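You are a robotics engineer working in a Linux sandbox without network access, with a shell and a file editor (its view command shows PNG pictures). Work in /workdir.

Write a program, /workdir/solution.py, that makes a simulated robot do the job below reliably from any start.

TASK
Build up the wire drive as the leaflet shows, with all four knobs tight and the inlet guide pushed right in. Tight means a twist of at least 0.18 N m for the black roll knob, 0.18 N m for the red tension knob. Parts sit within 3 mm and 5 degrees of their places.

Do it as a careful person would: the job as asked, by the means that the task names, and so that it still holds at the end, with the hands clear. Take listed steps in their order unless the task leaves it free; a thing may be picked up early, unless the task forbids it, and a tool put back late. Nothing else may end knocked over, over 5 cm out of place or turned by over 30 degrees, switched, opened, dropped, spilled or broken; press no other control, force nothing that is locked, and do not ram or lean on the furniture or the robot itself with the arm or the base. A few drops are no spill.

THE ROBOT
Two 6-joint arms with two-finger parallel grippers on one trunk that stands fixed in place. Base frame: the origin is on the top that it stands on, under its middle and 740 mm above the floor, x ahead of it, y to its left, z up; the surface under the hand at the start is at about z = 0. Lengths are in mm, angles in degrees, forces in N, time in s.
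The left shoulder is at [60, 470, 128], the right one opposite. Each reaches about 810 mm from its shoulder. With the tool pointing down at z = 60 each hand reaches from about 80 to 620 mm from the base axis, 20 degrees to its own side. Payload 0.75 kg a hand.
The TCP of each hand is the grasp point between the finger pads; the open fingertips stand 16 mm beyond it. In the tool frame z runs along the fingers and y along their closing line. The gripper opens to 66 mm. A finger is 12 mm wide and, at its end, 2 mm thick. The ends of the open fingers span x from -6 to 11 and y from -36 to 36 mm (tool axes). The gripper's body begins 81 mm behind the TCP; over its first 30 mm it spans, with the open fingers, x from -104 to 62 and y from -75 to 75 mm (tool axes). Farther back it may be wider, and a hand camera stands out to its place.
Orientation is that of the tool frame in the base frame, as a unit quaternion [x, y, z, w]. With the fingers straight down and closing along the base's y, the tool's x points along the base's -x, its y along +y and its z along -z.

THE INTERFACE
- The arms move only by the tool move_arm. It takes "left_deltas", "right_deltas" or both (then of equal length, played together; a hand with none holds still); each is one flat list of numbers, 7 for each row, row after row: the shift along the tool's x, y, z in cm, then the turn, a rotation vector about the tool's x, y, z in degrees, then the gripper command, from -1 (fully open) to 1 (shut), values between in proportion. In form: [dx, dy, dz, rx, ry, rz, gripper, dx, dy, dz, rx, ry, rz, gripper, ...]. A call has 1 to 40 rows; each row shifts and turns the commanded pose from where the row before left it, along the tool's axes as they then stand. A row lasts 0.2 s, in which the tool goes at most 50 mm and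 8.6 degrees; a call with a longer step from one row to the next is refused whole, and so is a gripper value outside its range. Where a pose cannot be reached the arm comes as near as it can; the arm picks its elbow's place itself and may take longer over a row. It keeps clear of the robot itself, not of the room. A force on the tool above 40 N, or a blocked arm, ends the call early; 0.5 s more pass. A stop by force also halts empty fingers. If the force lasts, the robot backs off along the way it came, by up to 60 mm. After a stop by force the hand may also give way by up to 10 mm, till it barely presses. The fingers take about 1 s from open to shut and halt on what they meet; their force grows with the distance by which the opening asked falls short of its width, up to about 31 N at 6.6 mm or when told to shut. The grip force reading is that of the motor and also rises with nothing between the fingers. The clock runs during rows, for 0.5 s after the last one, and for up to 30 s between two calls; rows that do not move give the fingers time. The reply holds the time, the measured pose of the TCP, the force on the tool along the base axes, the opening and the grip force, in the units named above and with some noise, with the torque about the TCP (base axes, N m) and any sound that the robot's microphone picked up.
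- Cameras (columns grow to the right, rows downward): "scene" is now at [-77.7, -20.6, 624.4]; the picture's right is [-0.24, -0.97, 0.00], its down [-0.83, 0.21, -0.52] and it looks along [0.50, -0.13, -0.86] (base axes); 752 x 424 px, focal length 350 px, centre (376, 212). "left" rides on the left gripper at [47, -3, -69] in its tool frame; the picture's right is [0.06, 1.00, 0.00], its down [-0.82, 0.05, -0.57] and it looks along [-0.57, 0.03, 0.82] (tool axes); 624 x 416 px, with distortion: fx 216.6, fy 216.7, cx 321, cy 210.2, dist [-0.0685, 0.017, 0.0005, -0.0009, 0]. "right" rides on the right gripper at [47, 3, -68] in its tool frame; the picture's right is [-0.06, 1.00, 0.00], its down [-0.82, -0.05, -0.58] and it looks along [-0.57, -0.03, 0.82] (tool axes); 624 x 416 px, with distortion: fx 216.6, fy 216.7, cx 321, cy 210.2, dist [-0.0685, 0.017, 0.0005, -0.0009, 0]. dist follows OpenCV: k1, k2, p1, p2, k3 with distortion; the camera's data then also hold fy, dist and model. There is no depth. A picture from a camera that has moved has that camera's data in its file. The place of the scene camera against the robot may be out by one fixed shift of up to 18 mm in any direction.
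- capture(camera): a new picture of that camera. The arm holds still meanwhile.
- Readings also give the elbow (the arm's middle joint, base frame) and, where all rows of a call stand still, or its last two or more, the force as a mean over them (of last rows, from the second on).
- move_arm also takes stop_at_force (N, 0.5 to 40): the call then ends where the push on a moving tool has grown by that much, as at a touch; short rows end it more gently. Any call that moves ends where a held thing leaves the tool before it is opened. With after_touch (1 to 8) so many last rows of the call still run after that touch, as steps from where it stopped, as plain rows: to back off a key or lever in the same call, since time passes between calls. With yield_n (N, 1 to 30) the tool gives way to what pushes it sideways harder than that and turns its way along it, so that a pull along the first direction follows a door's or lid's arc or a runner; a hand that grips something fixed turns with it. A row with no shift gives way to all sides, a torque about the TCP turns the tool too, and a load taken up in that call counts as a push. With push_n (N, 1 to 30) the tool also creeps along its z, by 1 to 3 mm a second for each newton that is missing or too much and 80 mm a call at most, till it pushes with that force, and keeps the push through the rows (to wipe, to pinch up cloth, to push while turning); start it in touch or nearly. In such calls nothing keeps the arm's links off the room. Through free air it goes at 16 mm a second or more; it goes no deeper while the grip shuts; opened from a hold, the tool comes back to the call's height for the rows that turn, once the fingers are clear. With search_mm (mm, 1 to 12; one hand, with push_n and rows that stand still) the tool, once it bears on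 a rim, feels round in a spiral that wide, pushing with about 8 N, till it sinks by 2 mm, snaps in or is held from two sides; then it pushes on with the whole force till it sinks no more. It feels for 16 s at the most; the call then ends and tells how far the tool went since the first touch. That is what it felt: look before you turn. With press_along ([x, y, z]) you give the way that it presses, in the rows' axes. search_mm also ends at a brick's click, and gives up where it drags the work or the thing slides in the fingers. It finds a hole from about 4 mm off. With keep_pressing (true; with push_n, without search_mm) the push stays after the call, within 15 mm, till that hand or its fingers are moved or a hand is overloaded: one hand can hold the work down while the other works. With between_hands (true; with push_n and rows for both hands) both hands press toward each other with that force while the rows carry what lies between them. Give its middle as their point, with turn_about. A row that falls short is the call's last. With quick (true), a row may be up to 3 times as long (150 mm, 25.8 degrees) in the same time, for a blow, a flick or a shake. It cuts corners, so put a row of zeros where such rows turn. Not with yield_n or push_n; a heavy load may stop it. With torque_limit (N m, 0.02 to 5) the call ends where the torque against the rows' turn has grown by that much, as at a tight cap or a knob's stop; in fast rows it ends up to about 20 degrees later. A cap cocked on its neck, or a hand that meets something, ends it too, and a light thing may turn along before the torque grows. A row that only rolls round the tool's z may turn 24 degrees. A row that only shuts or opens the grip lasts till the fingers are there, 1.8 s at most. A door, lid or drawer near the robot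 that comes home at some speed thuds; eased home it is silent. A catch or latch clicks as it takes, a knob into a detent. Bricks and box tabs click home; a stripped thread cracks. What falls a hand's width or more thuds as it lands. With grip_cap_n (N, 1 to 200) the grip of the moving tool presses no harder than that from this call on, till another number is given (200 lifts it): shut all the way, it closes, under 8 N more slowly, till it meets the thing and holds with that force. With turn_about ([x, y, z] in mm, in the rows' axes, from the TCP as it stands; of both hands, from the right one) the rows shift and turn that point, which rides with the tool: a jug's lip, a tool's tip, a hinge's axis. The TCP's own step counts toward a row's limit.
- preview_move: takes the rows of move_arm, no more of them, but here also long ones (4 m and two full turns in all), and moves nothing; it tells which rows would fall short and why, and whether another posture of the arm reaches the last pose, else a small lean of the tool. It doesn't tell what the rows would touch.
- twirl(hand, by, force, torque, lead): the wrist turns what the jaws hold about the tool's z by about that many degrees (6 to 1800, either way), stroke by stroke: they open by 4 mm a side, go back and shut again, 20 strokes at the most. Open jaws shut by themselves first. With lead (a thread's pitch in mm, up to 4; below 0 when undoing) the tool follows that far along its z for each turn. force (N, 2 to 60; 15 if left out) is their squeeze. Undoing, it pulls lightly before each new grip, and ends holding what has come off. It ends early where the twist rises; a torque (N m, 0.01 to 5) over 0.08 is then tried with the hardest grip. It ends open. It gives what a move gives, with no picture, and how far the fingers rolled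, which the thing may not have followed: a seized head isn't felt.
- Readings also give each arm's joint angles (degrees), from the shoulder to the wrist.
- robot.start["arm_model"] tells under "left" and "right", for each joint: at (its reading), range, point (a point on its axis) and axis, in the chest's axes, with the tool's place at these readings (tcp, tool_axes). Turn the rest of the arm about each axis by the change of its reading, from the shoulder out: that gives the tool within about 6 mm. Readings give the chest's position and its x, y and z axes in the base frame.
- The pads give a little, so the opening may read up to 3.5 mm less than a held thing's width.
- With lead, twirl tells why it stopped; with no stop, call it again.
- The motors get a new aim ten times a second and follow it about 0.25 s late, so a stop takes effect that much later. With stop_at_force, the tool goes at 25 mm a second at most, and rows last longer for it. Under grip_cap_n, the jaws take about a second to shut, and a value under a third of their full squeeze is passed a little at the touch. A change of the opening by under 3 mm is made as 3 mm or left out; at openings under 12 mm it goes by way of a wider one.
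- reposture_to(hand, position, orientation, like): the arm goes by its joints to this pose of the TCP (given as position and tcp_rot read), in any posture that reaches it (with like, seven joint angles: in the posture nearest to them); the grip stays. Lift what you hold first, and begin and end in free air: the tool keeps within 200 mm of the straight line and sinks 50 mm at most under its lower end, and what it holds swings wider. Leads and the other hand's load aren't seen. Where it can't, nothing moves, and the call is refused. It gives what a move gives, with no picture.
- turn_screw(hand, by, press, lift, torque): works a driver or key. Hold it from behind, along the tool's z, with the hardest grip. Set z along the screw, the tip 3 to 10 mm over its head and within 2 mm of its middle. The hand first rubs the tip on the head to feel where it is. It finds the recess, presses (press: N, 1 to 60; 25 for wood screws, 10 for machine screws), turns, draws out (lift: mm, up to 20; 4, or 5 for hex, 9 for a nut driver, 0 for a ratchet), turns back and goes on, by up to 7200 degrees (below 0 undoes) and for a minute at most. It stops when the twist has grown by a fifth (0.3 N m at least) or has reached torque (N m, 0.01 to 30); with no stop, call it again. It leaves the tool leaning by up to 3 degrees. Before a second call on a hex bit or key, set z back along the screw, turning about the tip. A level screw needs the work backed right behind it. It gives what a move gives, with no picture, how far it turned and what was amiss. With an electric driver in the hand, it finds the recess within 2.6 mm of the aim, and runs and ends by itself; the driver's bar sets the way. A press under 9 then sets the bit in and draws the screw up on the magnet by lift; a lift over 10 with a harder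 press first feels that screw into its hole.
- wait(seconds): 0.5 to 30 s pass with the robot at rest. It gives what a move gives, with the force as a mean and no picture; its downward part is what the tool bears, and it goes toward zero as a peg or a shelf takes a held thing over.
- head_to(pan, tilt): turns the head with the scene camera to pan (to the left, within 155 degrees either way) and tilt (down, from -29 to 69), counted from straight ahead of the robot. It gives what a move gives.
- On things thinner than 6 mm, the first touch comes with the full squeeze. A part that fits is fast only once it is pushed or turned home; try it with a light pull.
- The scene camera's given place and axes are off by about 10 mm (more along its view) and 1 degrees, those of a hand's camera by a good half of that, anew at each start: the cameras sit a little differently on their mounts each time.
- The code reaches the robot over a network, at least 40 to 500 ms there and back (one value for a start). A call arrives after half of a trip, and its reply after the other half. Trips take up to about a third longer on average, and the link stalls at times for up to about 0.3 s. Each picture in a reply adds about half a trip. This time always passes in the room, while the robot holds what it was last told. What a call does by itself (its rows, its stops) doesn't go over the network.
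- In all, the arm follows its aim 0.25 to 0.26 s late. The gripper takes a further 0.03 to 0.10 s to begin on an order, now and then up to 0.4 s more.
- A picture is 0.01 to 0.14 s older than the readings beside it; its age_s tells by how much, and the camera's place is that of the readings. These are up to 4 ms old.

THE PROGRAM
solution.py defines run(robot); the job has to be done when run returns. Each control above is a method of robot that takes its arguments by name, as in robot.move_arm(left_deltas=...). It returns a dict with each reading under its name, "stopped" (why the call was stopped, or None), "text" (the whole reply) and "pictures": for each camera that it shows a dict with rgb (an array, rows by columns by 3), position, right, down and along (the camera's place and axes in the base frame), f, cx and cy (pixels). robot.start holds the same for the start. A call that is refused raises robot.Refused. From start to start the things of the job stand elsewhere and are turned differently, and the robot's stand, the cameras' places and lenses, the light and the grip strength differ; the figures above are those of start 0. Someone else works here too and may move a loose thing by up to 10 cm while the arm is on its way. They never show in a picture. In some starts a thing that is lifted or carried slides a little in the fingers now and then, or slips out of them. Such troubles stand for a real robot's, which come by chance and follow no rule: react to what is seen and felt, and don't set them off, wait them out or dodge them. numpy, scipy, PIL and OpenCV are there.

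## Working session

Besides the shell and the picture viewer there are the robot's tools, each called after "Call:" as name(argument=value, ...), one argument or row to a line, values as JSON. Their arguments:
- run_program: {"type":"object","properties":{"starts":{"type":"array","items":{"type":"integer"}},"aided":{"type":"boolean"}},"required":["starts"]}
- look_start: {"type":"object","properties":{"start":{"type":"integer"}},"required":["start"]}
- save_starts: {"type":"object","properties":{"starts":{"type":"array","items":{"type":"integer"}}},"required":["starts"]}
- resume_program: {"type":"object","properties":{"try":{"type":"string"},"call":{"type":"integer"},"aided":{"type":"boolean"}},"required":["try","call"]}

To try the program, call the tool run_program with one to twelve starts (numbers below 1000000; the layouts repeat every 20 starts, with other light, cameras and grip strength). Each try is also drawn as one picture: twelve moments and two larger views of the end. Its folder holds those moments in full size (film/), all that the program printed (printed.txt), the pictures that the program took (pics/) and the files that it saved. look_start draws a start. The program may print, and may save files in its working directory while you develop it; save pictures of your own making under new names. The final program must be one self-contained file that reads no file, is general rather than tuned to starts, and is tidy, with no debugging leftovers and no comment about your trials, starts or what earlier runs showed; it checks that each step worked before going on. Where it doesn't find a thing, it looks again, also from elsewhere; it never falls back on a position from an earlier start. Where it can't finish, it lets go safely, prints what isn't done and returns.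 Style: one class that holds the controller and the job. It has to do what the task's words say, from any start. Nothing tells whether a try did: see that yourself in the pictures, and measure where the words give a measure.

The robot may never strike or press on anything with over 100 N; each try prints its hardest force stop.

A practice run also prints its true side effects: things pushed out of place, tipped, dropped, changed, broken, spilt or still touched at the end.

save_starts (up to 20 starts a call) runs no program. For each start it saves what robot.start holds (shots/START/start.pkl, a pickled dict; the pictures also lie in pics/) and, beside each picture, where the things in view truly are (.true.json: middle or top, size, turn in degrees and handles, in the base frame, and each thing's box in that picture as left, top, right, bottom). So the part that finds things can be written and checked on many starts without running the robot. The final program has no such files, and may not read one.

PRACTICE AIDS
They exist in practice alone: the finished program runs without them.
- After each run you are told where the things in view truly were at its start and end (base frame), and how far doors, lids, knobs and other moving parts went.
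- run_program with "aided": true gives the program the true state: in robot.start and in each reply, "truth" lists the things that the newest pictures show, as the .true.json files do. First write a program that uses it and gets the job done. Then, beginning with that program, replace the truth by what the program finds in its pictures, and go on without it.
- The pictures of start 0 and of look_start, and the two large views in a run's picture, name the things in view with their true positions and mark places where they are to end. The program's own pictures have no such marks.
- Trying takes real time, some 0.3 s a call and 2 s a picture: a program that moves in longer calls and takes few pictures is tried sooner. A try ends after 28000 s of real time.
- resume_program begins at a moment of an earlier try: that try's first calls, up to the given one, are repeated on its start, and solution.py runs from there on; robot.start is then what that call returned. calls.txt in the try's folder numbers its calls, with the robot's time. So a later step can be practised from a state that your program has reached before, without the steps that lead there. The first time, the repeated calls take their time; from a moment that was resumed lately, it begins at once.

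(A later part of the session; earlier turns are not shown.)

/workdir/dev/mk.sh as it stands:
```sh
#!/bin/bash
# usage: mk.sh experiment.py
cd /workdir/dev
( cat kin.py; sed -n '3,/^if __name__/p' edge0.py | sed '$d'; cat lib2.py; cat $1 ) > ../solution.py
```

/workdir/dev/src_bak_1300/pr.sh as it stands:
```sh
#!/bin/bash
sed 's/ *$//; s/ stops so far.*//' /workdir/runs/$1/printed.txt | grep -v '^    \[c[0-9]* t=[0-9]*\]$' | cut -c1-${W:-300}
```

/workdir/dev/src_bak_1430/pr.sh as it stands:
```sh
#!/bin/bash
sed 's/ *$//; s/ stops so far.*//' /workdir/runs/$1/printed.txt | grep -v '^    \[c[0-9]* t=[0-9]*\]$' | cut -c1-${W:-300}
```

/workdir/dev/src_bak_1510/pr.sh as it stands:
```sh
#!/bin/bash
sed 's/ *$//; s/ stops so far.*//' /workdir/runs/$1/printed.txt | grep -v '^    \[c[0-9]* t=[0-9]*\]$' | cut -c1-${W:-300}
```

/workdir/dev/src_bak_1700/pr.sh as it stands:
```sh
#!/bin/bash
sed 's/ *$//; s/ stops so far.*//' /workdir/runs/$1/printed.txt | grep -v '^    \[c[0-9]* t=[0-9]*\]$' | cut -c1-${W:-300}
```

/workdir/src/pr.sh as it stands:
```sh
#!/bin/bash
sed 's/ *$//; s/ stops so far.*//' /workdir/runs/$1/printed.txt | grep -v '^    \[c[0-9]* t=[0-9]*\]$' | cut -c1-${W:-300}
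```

```bash
cd /workdir/src; W=330 ./pr.sh 026_start148 | grep -v "survey [lr]"
```

```text
  #49 survey {'red knob', 'pressure arm'} [('pressur', 413.0, -271.0, 0.86), ('gear', 315.0, 366.0, 0.84), ('gear', 424.0, 240.0, 0.83), ('centre ', 193.0, 38.0, 0.81), ('inlet g', 274.0, 191.0, 0.68), ('feed ro', 307.0, 280.0, 0.63), ('feed ro', 320.0, 180.0, 0.63), ('black k', 329.0, -127.0, 0.52), ('black k', 456.0, -93.0, 0.
[('red knob leaning by 139', array([ 266., -319.]), 0.8), ('black knob leaning by 180', array([ 454., -204.]), 0.61), ('black knob leaning by 180', array([ 338., -132.]), 0.54), ('red knob leaning by 90', array([ 298., -100.]), 0.48), ('black knob leaning by 90', array([460., 539.]), 0.44)]
TRUE [('black', [456.0, -213.0, 10.0], 180, -77.0), ('red t', [266.0, -324.0, 18.0], 139, -92.0), ('black', [340.0, -136.0, 10.0], 180, 94.0), ('red t', [300.0, -107.0, 14.0], 90, 9.0)]
plan right black knob leaning by 180 cost 0.0 tilt 33 45 [ 444.92 -204.4    16.75] [161.49 -25.57  19.51] 23s
  #58 loose [('black knob leaning by 180', array([ 456.  , -205.96,    0.16]), 0, 0.61)]
  #58 at grasp [ 0.95 -0.05 -0.05 -0.1   0.13  0.09]
  #59 held black knob leaning by 180 share 0.81 [-0.07  0.01  0.33 -0.07  0.03 -0.08] w 28.1
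  #59 set down [157.3  -12.71  13.16  70.23 -53.7   86.43] [1.0, 0.0, 1.9]
  #60 loose []
[('red knob leaning by 139', array([ 266., -319.]), 0.8), ('red knob leaning by 90', array([ 298., -100.]), 0.48), ('black knob leaning by 180', array([ 341., -132.]), 0.46), ('black knob leaning by 90', array([460., 539.]), 0.44)]
TRUE [('black', [162.0, -30.0, 15.0], 90, -166.0), ('red t', [266.0, -324.0, 18.0], 139, -92.0), ('black', [340.0, -136.0, 10.0], 180, 94.0), ('red t', [300.0, -107.0, 14.0], 90, 9.0)]
plan right black knob leaning by 180 cost 1.4 tilt 33 45 [ 338.84 -141.12   16.61] [161.49 -25.57  19.51] 16s
  #61 loose [('black knob leaning by 180', array([ 338.97, -130.44,   -0.52]), 0, 0.7)]
  #61 at grasp [ 0.84  0.55 -0.76 -0.13  0.2  -0.17]
  #62 held black knob leaning by 180 share 0.74 [ 0.11  0.04 -0.05  0.04  0.1   0.13] w 28.3
    [c331 t=680] row 9 (right hand): the force on the tool changed by as much as was asked; the commanded pose now lies on the row's line, as far along as the tool got
    [c332 t=683] row 16 (right hand): the force on the tool changed by as much as was asked; the commanded pose now lies on the row's line, as far along as the tool got
  #62 set down [156.93   0.08  36.9   71.97 -56.74  85.58] [-0.6, 0.2, 1.2]
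  #63 loose [('black knob leaning by 180', array([144.42,   4.25,  -0.53]), 106, 0.59)]
[('red knob leaning by 139', array([ 266., -319.]), 0.8), ('black knob leaning by 180', array([144.,   4.]), 0.59), ('red knob leaning by 90', array([ 298., -100.]), 0.48), ('black knob leaning by 90', array([460., 539.]), 0.44)]
TRUE [('black', [163.0, -33.0, 15.0], 90, -166.0), ('red t', [266.0, -324.0, 18.0], 139, -92.0), ('black', [145.0, -1.0, 10.0], 180, -29.0), ('red t', [300.0, -107.0, 14.0], 90, 9.0)]
plan right black knob leaning by 180 cost 0.1 tilt 33 45 [149.07  -3.55  16.3 ] [161.49 -25.57  19.51] 17s
  #64 loose [('black knob leaning by 180', array([143.73,   5.23,  -0.26]), 0, 0.78)]
  #64 at grasp [ 1.06 -0.52 -0.53  0.33 -0.03 -0.29]
  #65 held black knob leaning by 180 share 0.84 [ 0.97 -0.01 -0.87  0.02  0.06  0.02] w 28.8
    [c356 t=753] row 18 (right hand): the force on the tool changed by as much as was asked; the commanded pose now lies on the row's line, as far along as the tool got
  #65 set down [157.2  -13.48  12.24  69.75 -53.64  86.84] [1.5, 1.1, 2.3]
  #66 loose [('black knob leaning by 180', array([155.09, -11.84,  -0.4 ]), 105, 0.57)]
[('red knob leaning by 139', array([ 266., -319.]), 0.8), ('black knob leaning by 180', array([155., -12.]), 0.57), ('red knob leaning by 90', array([ 298., -100.]), 0.48), ('black knob leaning by 90', array([460., 539.]), 0.44)]
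TRUE [('black', [163.0, -30.0, 16.0], 106, -163.0), ('red t', [266.0, -324.0, 18.0], 139, -92.0), ('black', [162.0, -16.0, 42.0], 106, 171.0), ('red t', [300.0, -107.0, 14.0], 90, 9.0)]
plan right black knob leaning by 180 cost 0.3 tilt 45 33 [156.61 -17.41  19.11] [200.   -89.08  16.83] 17s
  #67 loose [('black knob leaning by 180', array([154.12,  -9.29,  -1.02]), 105, 0.5)]
  #67 at grasp [ 0.67 -0.52 -0.14 -0.37 -0.11  0.09]
  #68 held black knob leaning by 180 share 0.61 [-0.14 -0.16  0.41  0.    0.04  0.23] w 28.6
  #68 set down [201.02 -70.28  13.66  60.62 -60.72  74.51] [1.2, 0.9, 2.4]
  #69 loose [('black knob leaning by 90', array([203.67, -85.72,  -0.  ]), 89, 0.65)]
[('red knob leaning by 139', array([ 266., -319.]), 0.8), ('black knob leaning by 180', array([181., -53.]), 0.77), ('black knob leaning by 90', array([204., -86.]), 0.65), ('red knob leaning by 90', array([ 298., -100.]), 0.48), ('black knob leaning by 90', array([460., 539.]), 0.44)]
TRUE [('black', [182.0, -59.0, 10.0], 180, 149.0), ('red t', [266.0, -324.0, 18.0], 139, -92.0), ('black', [205.0, -92.0, 15.0], 90, -2.0), ('red t', [300.0, -107.0, 14.0], 90, 9.0)]
plan right black knob leaning by 180 cost 0.3 tilt 33 45 [185.94 -61.07  16.62] [ 334.43 -161.49   19.51] 21s
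  #70 loose [('black knob leaning by 180', array([180.75, -52.42,  -0.35]), 0, 0.77)]
  #70 at grasp [ 0.37  0.11 -0.4   0.07 -0.04 -0.17]
  #71 held black knob leaning by 180 share 0.79 [ 0.25  0.09 -0.09 -0.03 -0.    0.1 ] w 28.8
  #71 set down [ 348.79 -156.93   13.05   10.49  -77.82   12.55] [0.3, -0.3, 2.3]
  #72 loose [('black knob leaning by 90', array([ 335.74, -161.85,   -0.65]), 15, 0.45)]
[('red knob leaning by 139', array([ 266., -319.]), 0.8), ('black knob leaning by 90', array([204., -84.]), 0.8), ('red knob leaning by 90', array([ 298., -100.]), 0.48), ('black knob leaning by 90', array([ 336., -162.]), 0.45), ('black knob leaning by 90', array([460., 539.]), 0.44)]
TRUE [('black', [336.0, -168.0, 15.0], 90, -76.0), ('red t', [266.0, -324.0, 18.0], 139, -92.0), ('black', [205.0, -92.0, 15.0], 90, -2.0), ('red t', [300.0, -107.0, 14.0], 90, 9.0)]
plan left black knob leaning by 90 cost 1.6 tilt 42 40 [455.8  542.41  25.04] [224.99 128.64  21.06] 22s
  #73 loose []
[('red knob leaning by 139', array([ 266., -319.]), 0.8), ('black knob leaning by 90', array([204., -84.]), 0.8), ('red knob leaning by 90', array([ 298., -100.]), 0.48), ('black knob leaning by 90', array([ 336., -162.]), 0.45)]
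TRUE [('black', [336.0, -168.0, 15.0], 90, -76.0), ('red t', [266.0, -324.0, 18.0], 139, -92.0), ('black', [205.0, -92.0, 15.0], 90, -2.0), ('red t', [300.0, -107.0, 14.0], 90, 9.0)]
plan right red knob leaning by 139 cost 4.9 tilt 37 45 [ 266.87 -329.92   24.02] [141.49  14.43  27.98] 20s
  #74 loose [('red knob leaning by 139', array([ 265.11, -317.9 ,   -0.74]), -94, 0.7)]
  #74 at grasp [-0.91 -0.2   0.06  0.03  0.03  0.17]
  #75 held red knob leaning by 139 share 0.75 [-1.22  0.14  1.07 -0.11 -0.26  0.18] w 25.4
  #75 set down [134.68  37.86  13.38  70.96 -53.27  85.92] [0.8, -1.2, 5.6]
  #76 loose [('red knob leaning by 90', array([134.64,  31.99,  -0.29]), 103, 0.43)]
[('black knob leaning by 90', array([204., -84.]), 0.8), ('red knob leaning by 90', array([ 298., -100.]), 0.48), ('black knob leaning by 90', array([ 336., -162.]), 0.45), ('red knob leaning by 90', array([135.,  32.]), 0.43)]
TRUE [('black', [336.0, -168.0, 15.0], 90, -76.0), ('red t', [136.0, 25.0, 13.0], 90, -167.0), ('black', [205.0, -92.0, 15.0], 90, -2.0), ('red t', [300.0, -107.0, 14.0], 90, 9.0)]
plan right black knob leaning by 90 cost 5.0 tilt 8 8 [203.75 -82.6   25.15] [ 201.89 -141.89   26.26] 14s
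  #77 loose [('black knob leaning by 90', array([204.19, -84.28,  -1.27]), 85, 0.73)]
  #77 at grasp [-0.61 -0.67 -2.45  0.62 -0.11 -0.25]
  #78 held black knob leaning by 90 share 0.69 [-0.03  0.07  0.22 -0.08  0.21 -0.08] w 28.6
  #78 set down [ 199.92 -140.77   -1.55    0.55    0.08  -44.77] [0.3, 0.4, 2.6]
  #79 loose [('black knob leaning by 90', array([ 203.28, -136.63,   -0.97]), -45, 0.78)]
[('black knob leaning by 90', array([ 203., -137.]), 0.78), ('red knob leaning by 90', array([ 298., -100.]), 0.48), ('black knob leaning by 90', array([ 336., -162.]), 0.45), ('red knob leaning by 90', array([135.,  32.]), 0.43)]
TRUE [('black', [336.0, -168.0, 15.0], 90, -76.0), ('red t', [136.0, 25.0, 13.0], 90, -167.0), ('black', [204.0, -142.0, 15.0], 90, -135.0), ('red t', [300.0, -107.0, 14.0], 90, 9.0)]
plan right black knob leaning by 90 cost 0.0 tilt 35 45 [ 210.25 -143.68   20.9 ] [161.49 -45.57  24.91] 14s
  #80 loose [('black knob leaning by 90', array([ 203.25, -136.98,    0.4 ]), -45, 0.73)]
  #80 at grasp [ 0.17  0.62  0.76 -0.04  0.29  0.17]
  #81 held black knob leaning by 90 share 0.51 [ 0.17  0.07 -0.46 -0.05  0.08  0.05] w 28.1
  #81 set down [155.21 -28.97   9.19  70.69 -53.75  86.7 ] [-1.0, -2.5, 5.4]
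  #82 loose [('black knob', array([160.01, -43.63,  -0.36]), 0, 0.5)]
[('black knob', array([160., -44.]), 0.5), ('red knob leaning by 90', array([ 298., -100.]), 0.48), ('black knob leaning by 90', array([ 336., -162.]), 0.45), ('red knob leaning by 90', array([135.,  32.]), 0.43)]
TRUE [('black', [336.0, -168.0, 15.0], 90, -76.0), ('red t', [136.0, 25.0, 13.0], 90, -167.0), ('black', [161.0, -48.0, 10.0], 0, 60.0), ('red t', [300.0, -107.0, 14.0], 90, 9.0)]
plan right black knob leaning by 90 cost 7.7 tilt 41 38 [ 346.13 -161.4    20.24] [217.78 -83.85  25.54] 10s
  #83 loose [('black knob leaning by 90', array([ 334.6 , -162.7 ,   -0.18]), 15, 0.66)]
[('black knob leaning by 90', array([ 335., -163.]), 0.66), ('black knob', array([160., -44.]), 0.5), ('red knob leaning by 90', array([ 298., -100.]), 0.48), ('red knob leaning by 90', array([135.,  32.]), 0.43)]
TRUE [('black', [336.0, -168.0, 15.0], 90, -76.0), ('red t', [136.0, 25.0, 13.0], 90, -167.0), ('black', [161.0, -48.0, 10.0], 0, 60.0), ('red t', [300.0, -107.0, 14.0], 90, 9.0)]
plan right black knob leaning by 90 cost 10.6 tilt 4 8 [ 338.18 -162.09   25.88] [ 222.68 -200.     26.26] 11s
  #84 loose [('black knob leaning by 90', array([ 336.34, -162.25,   -1.79]), 17, 0.84)]
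  #84 at grasp [-1.92 -1.8   0.49 -0.07 -0.2   0.49]
  #85 held black knob leaning by 90 share 0.74 [-0.04 -0.08  0.1   0.05  0.3  -0.05] w 28.8
  #85 set down [ 225.27 -201.15   -0.38    0.28   -0.07   -0.98] [0.1, -0.8, 2.2]
  #86 loose [('black knob leaning by 90', array([ 224.43, -196.16,   -1.21]), 0, 0.79)]
[('black knob leaning by 90', array([ 224., -196.]), 0.79), ('black knob', array([160., -44.]), 0.5), ('red knob leaning by 90', array([ 298., -100.]), 0.48), ('red knob leaning by 90', array([135.,  32.]), 0.43)]
TRUE [('black', [224.0, -202.0, 15.0], 90, -91.0), ('red t', [136.0, 25.0, 13.0], 90, -167.0), ('black', [161.0, -48.0, 10.0], 0, 60.0), ('red t', [300.0, -107.0, 14.0], 90, 9.0)]
plan right black knob leaning by 90 cost 0.0 tilt 35 45 [ 234.32 -196.25   20.67] [ 334.43 -161.49   24.91] 9s
  #87 loose [('black knob leaning by 90', array([ 224.47, -195.92,   -2.23]), -1, 0.81)]
  #87 at grasp [ 1.   -0.24 -0.29  0.05  0.1   0.07]
  #88 held black knob leaning by 90 share 0.65 [-0.44 -0.06  1.03  0.12 -0.16 -0.28] w 28.1
  #88 set down [ 355.72 -156.9     7.83    9.68  -77.36   12.69] [-0.7, -0.6, 2.2]
  #89 loose [('black knob', array([ 334.52, -163.1 ,   -0.64]), 0, 0.69)]
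[('black knob', array([ 335., -163.]), 0.69), ('black knob', array([160., -46.]), 0.6), ('red knob leaning by 90', array([ 298., -100.]), 0.48), ('red knob leaning by 90', array([135.,  32.]), 0.43)]
TRUE [('black', [338.0, -169.0, 10.0], 0, -31.0), ('red t', [136.0, 25.0, 13.0], 90, -167.0), ('black', [161.0, -48.0, 10.0], 0, 60.0), ('red t', [300.0, -107.0, 14.0], 90, 9.0)]
no plan
END
```

```bash
cd /workdir/src; ./mk.sh e6.py; ls; wc -l *.py; cat e6.py; cat dev.py; cat mk.sh
```

```text
a_geo.py
b_models.py
c_vision.py
col.py
core.py
d_ctrl.py
dev.py
du.py
e2.py
e3.py
e4.py
e5.py
e6.py
e_job.py
ed.py
er.py
lay.py
mk.sh
pm.py
pr.sh
res.py
rx.py
sh.py
t.py
t10.py
t11.py
t12.py
t13.py
t14.py
t2.py
t3.py
t4.py
t5.py
t6.py
t7.py
t8.py
t9.py
x1.txt
   264 a_geo.py
   181 b_models.py
   260 c_vision.py
    28 col.py
  1726 core.py
   370 d_ctrl.py
    59 dev.py
   109 du.py
    22 e2.py
    26 e3.py
    34 e4.py
    12 e5.py
     1 e6.py
   651 e_job.py
     4 ed.py
    18 er.py
    27 lay.py
    28 pm.py
     5 res.py
     7 rx.py
     3 sh.py
    24 t.py
    11 t10.py
    16 t11.py
    11 t12.py
     6 t13.py
    24 t14.py
    21 t2.py
    12 t3.py
    10 t4.py
    14 t5.py
    16 t6.py
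    16 t7.py
    29 t8.py
     8 t9.py
  4053 total
def experiment(b): b.build()


import pickle, time, base64, zlib
np.set_printoptions(precision=2, suppress=True, linewidth=200, legacy='1.25')
class Spy:
    def __init__(s, r, log): s.r, s.log, s.start, s.Refused, s.truth, s.n, s.last = r, log, r.start, r.Refused, None, 0, 0
    def __getattr__(s, name):
        def call(**kw):
            s.n += 1; s.made = getattr(s, 'made', 0) if 'made' in s.__dict__ else 0; s.made += 1
            if s.made > 1250: raise KeyError('budget')
            rep = getattr(s.r, name)(**kw)
            if name == 'preview_move':
                s.log.append(dict(kind=name, args=kw, n=s.n, text=rep if isinstance(rep, str) else rep.get('text')))
                return rep
            if rep.get('truth'): s.truth = rep['truth']
            if name != 'capture':
                s.last = s.n
                s.log.append(dict(kind=name, args=kw, n=s.n, r={k: v for k, v in rep.items() if k != 'pictures'}))
                odd = [k + ': ' + str(v) for k, v in rep.items() if 'joints allow' not in k and not k.startswith(('left_', 'right_', 'chest', 'head', 'time_s', 'text', 'pictures', 'truth', 'stops so far')) and v is not None]
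                odd = [o.replace('; the commanded pose is now the measured one', '').replace('stopped: stopped in ', '').replace('it sank and bears again, or is held from two sides', 'SANK').replace(' tool went since the first touch', '') for o in odd if not o.startswith('stopped in row')]
                if odd: print('    [c%d t=%.0f]' % (s.n, rep['time_s']), *odd)
            return rep
        return call
SKIP = ('robot', 'now', 'log')
class Dev(WireDriveBuilder):
    tag = None
    def __init__(s, robot):
        s.log = []; super().__init__(Spy(robot, s.log))
    def look(s, camera):
        v = super().look(camera)
        s.npic = getattr(s, 'npic', -1) + 1
        e = {k: x for k, x in v.items() if k not in ('edges', 'free', 'like', 'clear', 'rgb')}
        e['png'] = cv2.imencode('.webp', v['rgb'], [cv2.IMWRITE_WEBP_QUALITY, 97])[1].tobytes()
        s.log.append(dict(kind='pic', h=camera, tag=s.tag, no=s.npic, view=e, state=s.state.copy(), truth=s.robot.truth, wood=s.wood[camera], held=pickle.loads(pickle.dumps(s.held)),
                          r={k: x for k, x in s.now.items() if k not in ('pictures', 'text', 'arm_model')}, tool=s.tool(camera) if camera in SIDE else None, mount=s.mount(camera) if camera in SIDE else None))
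        s.lastpic = len(s.log) - 1
        return v
    def see_fingers(s, hand):
        r = super().see_fingers(hand); r < 0.8 and print('fingers', hand, '%.2f' % r, s.arm_errors(hand)[6:]); return r
    def see_drive(s, hand, view, screens):
        pose = super().see_drive(hand, view, screens); s.log[s.lastpic].update(drive=pose, cam=view['pose']); return pose
    def note(s, *w): print('  #%d' % getattr(s, 'npic', -1), *w)
    def snap(s, label):
        s.log.append(dict(kind='snap', label=label, call=s.robot.last, r={k: x for k, x in s.now.items() if k not in ('pictures', 'text', 'arm_model')}, data=zlib.compress(pickle.dumps({k: v for k, v in s.__dict__.items() if k not in SKIP}))))
    def restore(s, text, call):
        s.__dict__.update(pickle.loads(zlib.decompress(base64.b64decode(text)))); s.robot.n = s.robot.last = call; s.steps = STEPS[12 - len(s.steps):]
    def install(s, step):
        s.snap(12 - len(s.steps)); return super().install(step)
    def save(s):
        pickle.dump(s.log, open('log.pkl', 'wb')); print('END' + ' ' * 3000)
    def things(s, name):
        t = s.robot.truth; t = t['things'] if isinstance(t, dict) else t
        return [x for x in t if name in x['name']]
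def run(robot):
    b = Dev(robot)
    try: experiment(b)
    except Exception:
        import traceback; print(traceback.format_exc())
    b.save()
#!/bin/bash
cd /workdir/src
cat a_geo.py b_models.py c_vision.py d_ctrl.py e_job.py > core.py
( cat core.py dev.py $1 ) > ../solution.py
python -m py_compile ../solution.py
```

```bash
cd /workdir/src; cat e_job.py | sed -n 1,420p
```

```text
    def begin(self):
        """Finds the drive, the leaflet and the parts, and learns how the arms truly stand."""
        for hand in SIDE:
            self.move(hand, self.rest_pose(hand))
        for pan, tilt in HEAD_POSES:
            self.now = self.robot.head_to(pan=pan, tilt=tilt)
            view = self.look('scene')
            drive, score = find_drive(view)
            self.note('drive %.2f' % score, 'leaflet %.2f' % find_leaflet(view)[1])
            if score > 0.25:
                break
        else:
            raise RuntimeError('the drive is not in sight')
        self.state[:4] = *drive[:3, 3], yaw_of(drive)
        self.leaflet = placed(LEAFLET, find_leaflet(view)[0])
        for hand in SIDE:
            self.calibrate(hand)
            self.park(hand)
        self.scene_error = shift(*(self.drive()[:2, 3] - drive[:2, 3] - [3, 0]))
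        self.leaflet = placed(self.leaflet, self.scene_error)
        self.survey()

    # ------------------------------------------------------------ the loose parts

    def see_standing(self, view, kind, pose, colour, screens):
        """A part on the table as its edges show it near that pose, scored by its colours and edges."""
        leaning = kind != UPRIGHT[kind] and PERIOD[kind]
        doubt = spread(2, 2, 1.5, 2, 5, 8) if leaning else spread(2, 2, 0.7, 0.3, 0.3, 6 if PERIOD[kind] else 0.01)
        best = pose, 0.0
        for x, y in ((0, 0), (2, 0), (-2, 0), (0, 2), (0, -2)):
            best = max(best, self.see_shape(view, kind, shift(x, y) @ pose, doubt, screens), key=lambda fit: fit[1])
            if best[1] > 0.9 * CLEARNESS[kind] or colour < 0.5:
                break
        clearness = min(1.1, best[1] / CLEARNESS[kind])
        return dict(kind=kind, pose=best[0] if leaning else levelled(best[0]), clearness=clearness,
                    score=colour * clearness)

    def notice(self, view, wanted=None):
        """Brings the list of loose parts up to date with this picture; the wanted one stays only if it is seen."""
        def credible(part):
            expected = wanted is not None and part['kind'] == wanted['kind'] and overlap(part, wanted)
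            plain = part['clearness'] > 0.55 if expected else part['clearness'] > 0.7 and part['score'] > 0.42
            return plain and in_workspace(part) and gap_to(built, middle_of(part))[0] > 5
        built, eye = placed(DRIVE + self.fitted, self.drive()), view['pose'][:3, 3]
        view['clear'] = view['free'] & ~covered(view, built + self.leaflet)
        needed = {step['kind'] for step in self.steps}
        sought = [kind for kind in SHAPES if kind in needed or UPRIGHT[kind] in needed & self.troubled]
        found, kept = find_parts(view, sought), []
        for part in self.loose:
            kind, shown = part['kind'], seen_at(view, view['clear'], hull(shape_of(part))).mean()
            if part is wanted or shown > 0.9 and np.linalg.norm(middle_of(part) - eye) < 1.8 * eye[2]:
                turns = (0, -10, 10) if PERIOD[kind] else (0,)
                matches = [best_match(view, kind, part['pose'] @ turn('z', angle), 9, turns)
                           for angle in ((0, 180) if kind == 'pressure arm' else (0,))]
                found += [(kind, pose, max(colour, 0.5 + colour / 10)) for pose, colour in matches if colour > 0.15]
                if part is wanted or max(colour for _, colour in matches) < 0.25:
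                    continue
            kept.append(part)
        seen = list(filter(credible, (self.see_standing(view, *sighting, built) for sighting in found)))
        if wanted: self.note('loose', [(p['kind'], p['pose'][:3, 3], round(yaw_of(p['pose'])), round(p['score'], 2)) for p in sorted(seen, key=lambda p: -p['score']) if overlap(p, wanted)][:1])
        kept = [part for part in kept if not any(new['kind'] == part['kind'] and overlap(new, part) for new in seen)]
        self.loose = []
        for part in sorted(kept + seen, key=lambda p: -p['score'] - 0.3 * (p['kind'] == 'pressure arm')):
            if not any(overlap(part, other) for other in self.loose):
                self.loose.append(part)

    def forget(self, part):
        self.loose = [other for other in self.loose if not overlap(part, other)]

    def missing(self):
        """The kinds of which fewer parts are known than are still needed."""
        needed, known = [step['kind'] for step in self.steps], [UPRIGHT[part['kind']] for part in self.loose]
        return {kind for kind in needed if known.count(kind) < needed.count(kind)}

    def survey(self, thorough=False):
        """Looks the table over with the head, and then with the hands for as long as parts are missing."""
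        for hand in SIDE:
            self.park(hand)
        self.notice(self.look('scene'))
        self.note('survey', self.missing(), [(p['kind'][:7], *p['pose'][:2, 3].round(), round(p['score'], 2)) for p in self.loose])
        for hand in SIDE:
            for x, y, heading in SURVEY_VIEWS:
                if (thorough or self.missing()) and self.visit(hand, [x, -y * SIDE[hand], 0], heading, 60, 300):
                    self.notice(self.look(hand))
                    self.note('survey', hand, x, y, self.missing(), len(self.loose))
            self.park(hand)

    def see_shape(self, view, kind, pose, doubt, screens=(), reach=5):
        """Fits a part's edges in the picture; returns its pose and the share of them that was found."""
        def fit(shape):
            return fit_edges(view, lambda at: visible_edges(view, shape, at, hidden),
                             inv(view['pose']) @ pose, doubt, (), (reach, 3, 2, 2))
        hidden = placed(screens, inv(pose))
        shapes = [SHAPES[kind]] + [ROLLED_INLET] * (kind == 'inlet guide')
        found, _, share = max(map(fit, shapes), key=lambda result: result[2])
        return view['pose'] @ found, share

    def see_loose(self, hand, part):
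        """Looks at a part from nearby; returns it as now seen, or None if it is not there."""
        self.notice(self.look(hand), part)
        return next((other for other in self.loose if other['kind'] == part['kind']
                     and np.linalg.norm(middle_of(other) - middle_of(part)) < 25), None)

    def holds(self, hand):
        return self.held[hand] is not None and -5 < self.width(hand) - self.held[hand]['width'] < 3

    def see_held(self, hand, view):
        """Finds how the held part sits in the fingers; returns whether the picture shows it."""
        if not self.holds(hand):
            raise RuntimeError('the part is not in the fingers')
        part, tool = self.held[hand], view['pose'] @ inv(self.mount(hand))
        kind = part['kind']
        doubt = spread_at(spread(2, 0.5, 1.5, 1, 0.7 if 'knob' in kind else 3, 1.5), part['grip'])
        screens = placed(BLOCKS, self.drive())
        pose, share = self.see_shape(view, kind, tool @ part['grip'], doubt, screens)
        if share < 0.8 * CLEARNESS[kind]:
            fits = [self.see_shape(view, kind, tool @ slide @ part['grip'], doubt, screens) for slide in SLIDES]
            pose, share = max([(pose, share)] + [fit for fit in fits if fit[1] > share + 0.12], key=lambda fit: fit[1])
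        self.note('held', kind, 'share %.2f' % share, untwist(inv(tool) @ pose @ inv(part['grip'])), 'w', self.width(hand))
        if share < 0.6 * CLEARNESS[kind]:
            return False
        part['grip'] = inv(tool) @ pose
        return True

    def outward(self, step):
        """The way out of the step's seat, in the base's axes."""
        return self.drive()[:3, :3] @ step['out']

    def see_seated(self, plan, step):
        """Whether the step's part is seen on its seat; if so, the plan gets the seat and the part's gap from it."""
        kind, out, view = step['kind'], self.outward(step), self.look(plan['hand'])
        drive = self.see_drive(plan['hand'], view, placed(SHAPES[kind], self.drive() @ step['seat']))
        seat, fits = drive @ step['seat'], []
        for gap in np.arange(0, step['depth'], 3.5):
            play = 0.3 + gap / 10
            doubt = spread(0.3, 0.3, 2.3, play, play, 12 if kind == 'inlet guide' else play)
            fits.append(self.see_shape(view, kind, shift(*out * gap) @ seat,
                                       spread_at(doubt, inv(LYING)) if kind == 'inlet guide' else doubt,
                                       placed(self.fitted + BLOCKS, drive), 4))
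        pose, share = max(fits, key=lambda fit: fit[1])
        middle = hull(SHAPES[kind]).mean(0)
        miss = apply(pose, middle) - apply(seat, middle)
        self.note('seated %.1f share %.2f' % (miss @ out, share))
        if share < 0.66 * CLEARNESS[kind]:
            return False
        plan['seat'], plan['gap'] = shift(*miss - (miss @ out) * out) @ seat, miss @ out
        return True

    # ------------------------------------------------------------ choosing how to hold a part

    def strain(self, hand, tool):
        """A cost for a pose of the tool that grows near the ends of the arm's range."""
        q = self.solve(hand, tool, 3)
        if q is None:
            return np.inf
        return (max(0, 55 - q[2]) / 15 + max(0, 42 - q[2]) / 4 + max(0, abs(q[5]) - 120) / 30
                + max(0, q[2] - 140) / 4 + max(0, q[0] - 73) / 2)

    def stances(self, hand, kind, grip, pose, way, obstacles, taking=False):
        """The tool's poses with their costs, cheapest first, in which it can hold a part there and leave that way."""
        found = []
        for angle in range(0, 360, PERIOD[kind] or 15):
            square = pose @ turn('z', angle) @ inv(grip['pose'])
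            pivot = shift(*(square @ FINGERTIPS)[:3, 3])
            for skew in grip['skews'] if taking else (0,):
                tool = pivot @ turn('z', skew) @ inv(pivot) @ square
                cost = (self.strain(hand, tool) + self.strain(hand, shift(*way) @ tool)) / 2 + abs(skew) / 3
                cost += sum(apart(tool, other) < 25 and askew(tool, other) < 20 for other in self.tried) ** 2
                found += [(cost, tool)] * int(cost < np.inf)
        if not found:
            return []
        room = np.minimum(*[self.room([shift(*way * share) @ tool for _, tool in found], grip['width'] + 9, obstacles)
                            for share in (0, 0.5)])
        return sorted([(cost + max(0, 6 - gap) / 2, tool) for (cost, tool), gap in zip(found, room) if gap > -0.5],
                      key=lambda stance: stance[0])

    def options(self, kind, pose, way, obstacles, among=None):
        """The stances of each hand and grip (by its number) that can hold a part there; all of them to take it."""
        keys = [(hand, n) for hand in SIDE for n in range(len(GRIPS[kind]))] if among is None else among
        found = {(hand, n): self.stances(hand, kind, GRIPS[kind][n], pose, way, obstacles, among is None)
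                 for hand, n in keys}
        return {key: stances for key, stances in found.items() if stances}

    def seat_options(self, step):
        among = [(hand, n) for hand in SIDE for n, grip in enumerate(GRIPS[step['kind']]) if grip['fits']]
        options = self.options(step['kind'], self.drive() @ step['seat'], self.outward(step) * (step['depth'] + 8),
                               self.obstacles(), among)
        return {key: [(2 * cost, tool) for cost, tool in stances] for key, stances in options.items()}

    def take_options(self, part):
        return self.options(part['kind'], part['pose'], LIFT, self.obstacles(part))

    @staticmethod
    def pairings(part, takes, puts, cost=0.0):
        """A plan for each hand and grip that can both take the part and put it."""
        ways, cost = GRIPS[part['kind']], cost + 10 * max(0, 0.6 - part['score'])
        return [dict(part=part, hand=hand, grip=ways[n], takes=takes[hand, n], puts=puts[hand, n],
                     cost=cost + ways[n]['cost'] + takes[hand, n][0][0] + puts[hand, n][0][0])
                for hand, n in takes if (hand, n) in puts]

    @staticmethod
    def free_spots(kind, obstacles, near):
        """Poses on the table, the nearest first, at which a part would stand well clear of other things."""
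        corners = hull(SHAPES[kind])
        places = np.mgrid[140:480:20, -340:341:20, 10:11].reshape(3, -1).T
        places = places[gap_to(obstacles, places) > np.linalg.norm(np.ptp(corners, axis=0)[:2]) / 2 + 30]
        spots = []
        for place in places[np.argsort(np.linalg.norm(places - near, axis=1))]:
            if all(np.linalg.norm(place - other) > 40 for other in spots):
                spots.append(place)
        return [shift(x, y) @ turn('z', angle) @ shift(*-corners.mean(0)[:2])
                for x, y, _ in spots for angle in range(0, PERIOD[kind] or 1, 45)]

    def detours(self, part, seats, avoid=()):
        """Plans that set the part down at a free place from which it can be brought to its seat."""
        takes, obstacles, plans = self.take_options(part), self.obstacles(part), []
        for spot in self.free_spots(part['kind'], [*obstacles, *avoid], [220, 0, 0]) if takes else ():
            onward = self.pairings(part, self.options(part['kind'], spot, LIFT, obstacles, seats), seats)
            if onward:
                puts = self.options(part['kind'], spot, LIFT, obstacles, takes)
                plans += self.pairings(part, takes, puts, 5 + min(plan['cost'] for plan in onward))
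            if len(plans) > 60:
                break
        return [dict(plan, staging=True) for plan in plans]

    def rightings(self, part):
        """Plans that tip a fallen part toward upright, or first move it to where that can be done."""
        kind, obstacles, puts = UPRIGHT[part['kind']], self.obstacles(part), {}
        spots = self.free_spots(kind, obstacles, [280, 0, 0])[:12]
        for hand in SIDE:
            for n, grip in enumerate(GRIPS[part['kind']]):
                stances = [stance for spot in spots * ('tipped' in grip)
                           for stance in self.stances(hand, kind, grip['tipped'], spot, LIFT, obstacles)]
                if stances:
                    puts[hand, n] = sorted(stances, key=lambda stance: stance[0])
        plans = self.pairings(part, self.take_options(part), puts)
        return [dict(plan, staging=True) for plan in plans] + self.detours(part, puts)

    def clearings(self, part):
        """Plans that move a neighbour out of the way of a part."""
        plans, hemmed = [], len(self.take_options(part))
        for other in self.loose:
            steps = [step for step in self.steps if step['kind'] == other['kind']]
            if other is not part and steps and apart(other['pose'], part['pose']) < 150:
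                gain = len(self.options(part['kind'], part['pose'], LIFT, self.obstacles(part, other))) - hemmed
                cost = apart(other['pose'], part['pose']) / 20 + 10 * (gain == 0)
                detours = self.detours(other, self.seat_options(steps[0]), [rod(110, 0, 20, 'wood', part['pose'])])
                plans += [dict(plan, cost=plan['cost'] + cost) for plan in detours]
        return plans

    def allowed(self, hand, stances):
        """The first of the stances that the arm can take without meeting the robot itself."""
        self.park(OTHER[hand])
        for _, tool in stances[:6]:
            path = self.path(hand, self.raised(hand, tool, 150), 120)
            if self.robot_allows(hand, path + self.path(hand, tool, 60, path[-1])):
                return tool
        return None

    def first_allowed(self, plans):
        for plan in sorted(plans, key=lambda plan: plan['cost'])[:10]:
            plan['take'] = self.allowed(plan['hand'], plan['takes'])
            plan['put'] = None if plan['take'] is None else self.allowed(plan['hand'], plan['puts'])
            if plan['put'] is not None:
                return plan
        return None

    def choose(self, step):
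        """The best plan that brings a part to the step's seat, or helps toward that; None if there is none."""
        seats, parts = self.seat_options(step), [part for part in self.loose if part['kind'] == step['kind']][:3]
        fallen = [part for part in self.loose if part['kind'] != step['kind'] == UPRIGHT[part['kind']]][:2]
        direct = [plan for part in parts for plan in self.pairings(part, self.take_options(part), seats)]
        return (self.first_allowed([plan for plan in direct if plan['cost'] < 5])
                or self.first_allowed(direct + [plan for part in parts for plan in self.detours(part, seats)])
                or self.first_allowed([plan for part in fallen for plan in self.rightings(part)])
                or self.first_allowed([plan for part in parts + fallen for plan in self.clearings(part)]))

    # ------------------------------------------------------------ taking and setting down

    def grasp(self, hand, kind, grip, tool):
        """Lowers the open fingers round a part and shuts them on it."""
        free = True
        if self.tool(hand)[2, 3] > tool[2, 3] + 12:
            self.set_jaws(hand, grip['width'] + 13)
            self.settle(hand, self.above(hand, tool, 28), 1.5, 2)
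            free = self.move(hand, self.above(hand, tool, 4), 8, stop_at_force=20)
        if free:
            self.settle(hand, tool, 0.9, 7)
        self.note('at grasp', untwist(inv(tool) @ self.tool(hand)))
        if not free or apart(tool, self.tool(hand)) > 5.5:
            self.relax(hand)
            self.rise(hand)
            raise RuntimeError('the fingers met something on their way down')
        self.set_jaws(hand, 0, hold=2)
        seen = inv(self.tool(hand)) @ tool @ grip['pose']
        self.held[hand] = dict(kind=kind, width=grip['width'], meant=grip, on_seat=False,
                               grip=shift(y=(grip['pose'] - seen)[1, 3]) @ seen)
        if not self.holds(hand):
            raise RuntimeError('the fingers did not get hold of the part')

    def take(self, plan):
        """Picks the part up; returns False if it no longer lies as the plan has it."""
        hand, grip = plan['hand'], plan['grip']
        self.set_jaws(hand, grip['width'] + 26)
        self.travel(hand, shift(*LIFT) @ plan['take'])
        part = self.see_loose(hand, plan['part'])
        if part is None:
            if self.missing():
                self.survey()
            return False
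        stances = self.stances(hand, part['kind'], grip, part['pose'], LIFT, self.obstacles(part), True)
        tools = [tool for _, tool in stances if apart(tool, plan['take']) < 20
                 and askew(tool, plan['take']) < (15 if PERIOD[part['kind']] else 8)]
        if not tools:
            return False
        self.tried.append(tools[0])
        self.grasp(hand, part['kind'], grip, tools[0])
        self.forget(part)
        self.move(hand, shift(z=20) @ tools[0], 6, hold=2)
        if not plan.get('staging'):
            self.check_grip(hand, self.look(hand))
        return True

    def check_grip(self, hand, view):
        """Makes sure that the held part is seen, and has not slid too far in the fingers to be fitted."""
        if not self.see_held(hand, view):
            raise RuntimeError('it does not show how the part sits in the fingers')
        part = self.held[hand]
        slid = inv(part['meant']['pose']) @ part['grip']
        aside, lean = (3, 5) if 'knob' in part['kind'] else (12, 16)
        if np.hypot(*slid[:2, 3]) > aside or tilt_of(slid) > lean:
            raise RuntimeError('the part sits badly in the fingers')

    def rise(self, hand):
        self.move(hand, self.raised(hand, self.tool(hand), self.tool(hand)[2, 3] + LIFT[2]), 8, hold=2)

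    def let_go(self, hand):
        """Takes the push off the part, opens the fingers a little and lifts them clear."""
        self.relax(hand)
        self.set_jaws(hand, self.width(hand) + 10, hold=2)
        self.held[hand] = None
        self.rise(hand)

    def set_down(self, hand, tool):
        """Puts the held part on the table, with the tool in that pose."""
        self.travel(hand, shift(*LIFT) @ tool)
        part = self.held[hand]
        self.see_held(hand, self.look(hand))
        lowest = hull(placed(SHAPES[part['kind']], tool @ part['grip']))[:, 2].min()
        self.move(hand, shift(z=8 - lowest) @ tool, 8, stop_at_force=20)
        self.move(hand, shift(z=-1 - lowest) @ tool, 2, stop_at_force=15)
        place = levelled(self.tool(hand) @ part['grip'])
        self.note('set down', untwist(self.tool(hand) @ part['grip']), self.now[hand + '_wrist_force'])
        place[2, 3] = 0
        self.let_go(hand)
        self.loose.append(dict(kind=part['kind'], pose=place, score=0.9))
        self.see_loose(hand, self.loose[-1])

    def put_aside(self, hand):
        """Sets the held part down at the nearest free place."""
        part, obstacles = self.held[hand], self.obstacles()
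        for spot in self.free_spots(part['kind'], obstacles, self.tool(hand)[:3, 3]):
            stances = self.stances(hand, part['kind'], part['meant'], spot, LIFT, obstacles)
            tool = self.allowed(hand, [stance for stance in stances if stance[0] < 1.5])
            if tool is not None:
                return self.set_down(hand, tool)
        raise RuntimeError('there is no place to set the part down')

    def empty_hands(self):
        """Leaves both hands empty and clear of the things."""
        for hand in SIDE:
            if self.holds(hand) and not self.held[hand]['on_seat']:
                self.put_aside(hand)
            elif self.held[hand] is not None:
                self.let_go(hand)

    # ------------------------------------------------------------ fitting

    def aim(self, hand, step):
        """Looks at the held part and the drive; returns the part's seat, turned as the part is held."""
        view, part = self.look(hand), self.held[hand]
        self.check_grip(hand, view)
        drive = self.see_drive(hand, view, placed(SHAPES[part['kind']], self.tool(hand) @ part['grip']))
        seat = drive @ step['seat']
        angle, period = yaw_of(inv(seat) @ self.tool(hand) @ part['grip']), PERIOD[part['kind']]
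        return seat @ turn('z', angle - (wrap(angle, period) if period else 0))

    def lead(self, hand, step, seat, gap, pace=6, **options):
        """Brings the held part to that distance from its seat."""
        self.move(hand, shift(*self.outward(step) * gap) @ seat @ inv(self.held[hand]['grip']), pace, **options)

    def offset(self, hand, step, seat):
        """How far the held part still is from its seat, and how far its leading end lies to the side."""
        end = [0, -28.8, 8] if step['kind'] == 'inlet guide' else [0, 0, 0]
        miss = apply(self.tool(hand) @ self.held[hand]['grip'], end) - apply(seat, end)
        return miss @ self.outward(step), np.linalg.norm(np.cross(miss, self.outward(step)))

    def line_up(self, hand, step, seat):
        """Brings the part to the mouth of its seat, always from one side, so that friction plays no tricks."""
        for attempt in range(8):
            if attempt:
                self.lead(hand, step, seat, step['depth'] + 9)
            for gap in step['depth'] + np.array([5, 1.5]):
                if self.offset(hand, step, seat)[0] > gap + 0.8:
                    self.lead(hand, step, seat, gap)
            self.note('lined', untwist(inv(seat) @ self.tool(hand) @ self.held[hand]['grip']), '%.1f' % self.offset(hand, step, seat)[1])
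            gap, aside = self.offset(hand, step, seat)
            if gap > step['depth'] + 8 and self.outward(step) @ self.now[hand + '_wrist_force'] > 10:
                self.back_out(hand, step, 15)
                raise RuntimeError('something is in the way of the seat')
            if aside < 0.8 + 0.1 * attempt:
                break

    def back_out(self, hand, step, distance):
        """Takes the push off the held part and draws it straight back."""
        self.relax(hand)
        for share in (1, 0.7, 0.4):
            goal = shift(*self.outward(step) * distance * share) @ self.tool(hand)
            if self.solve(hand, goal, 1) is not None:
                return self.move(hand, goal, 6)
```

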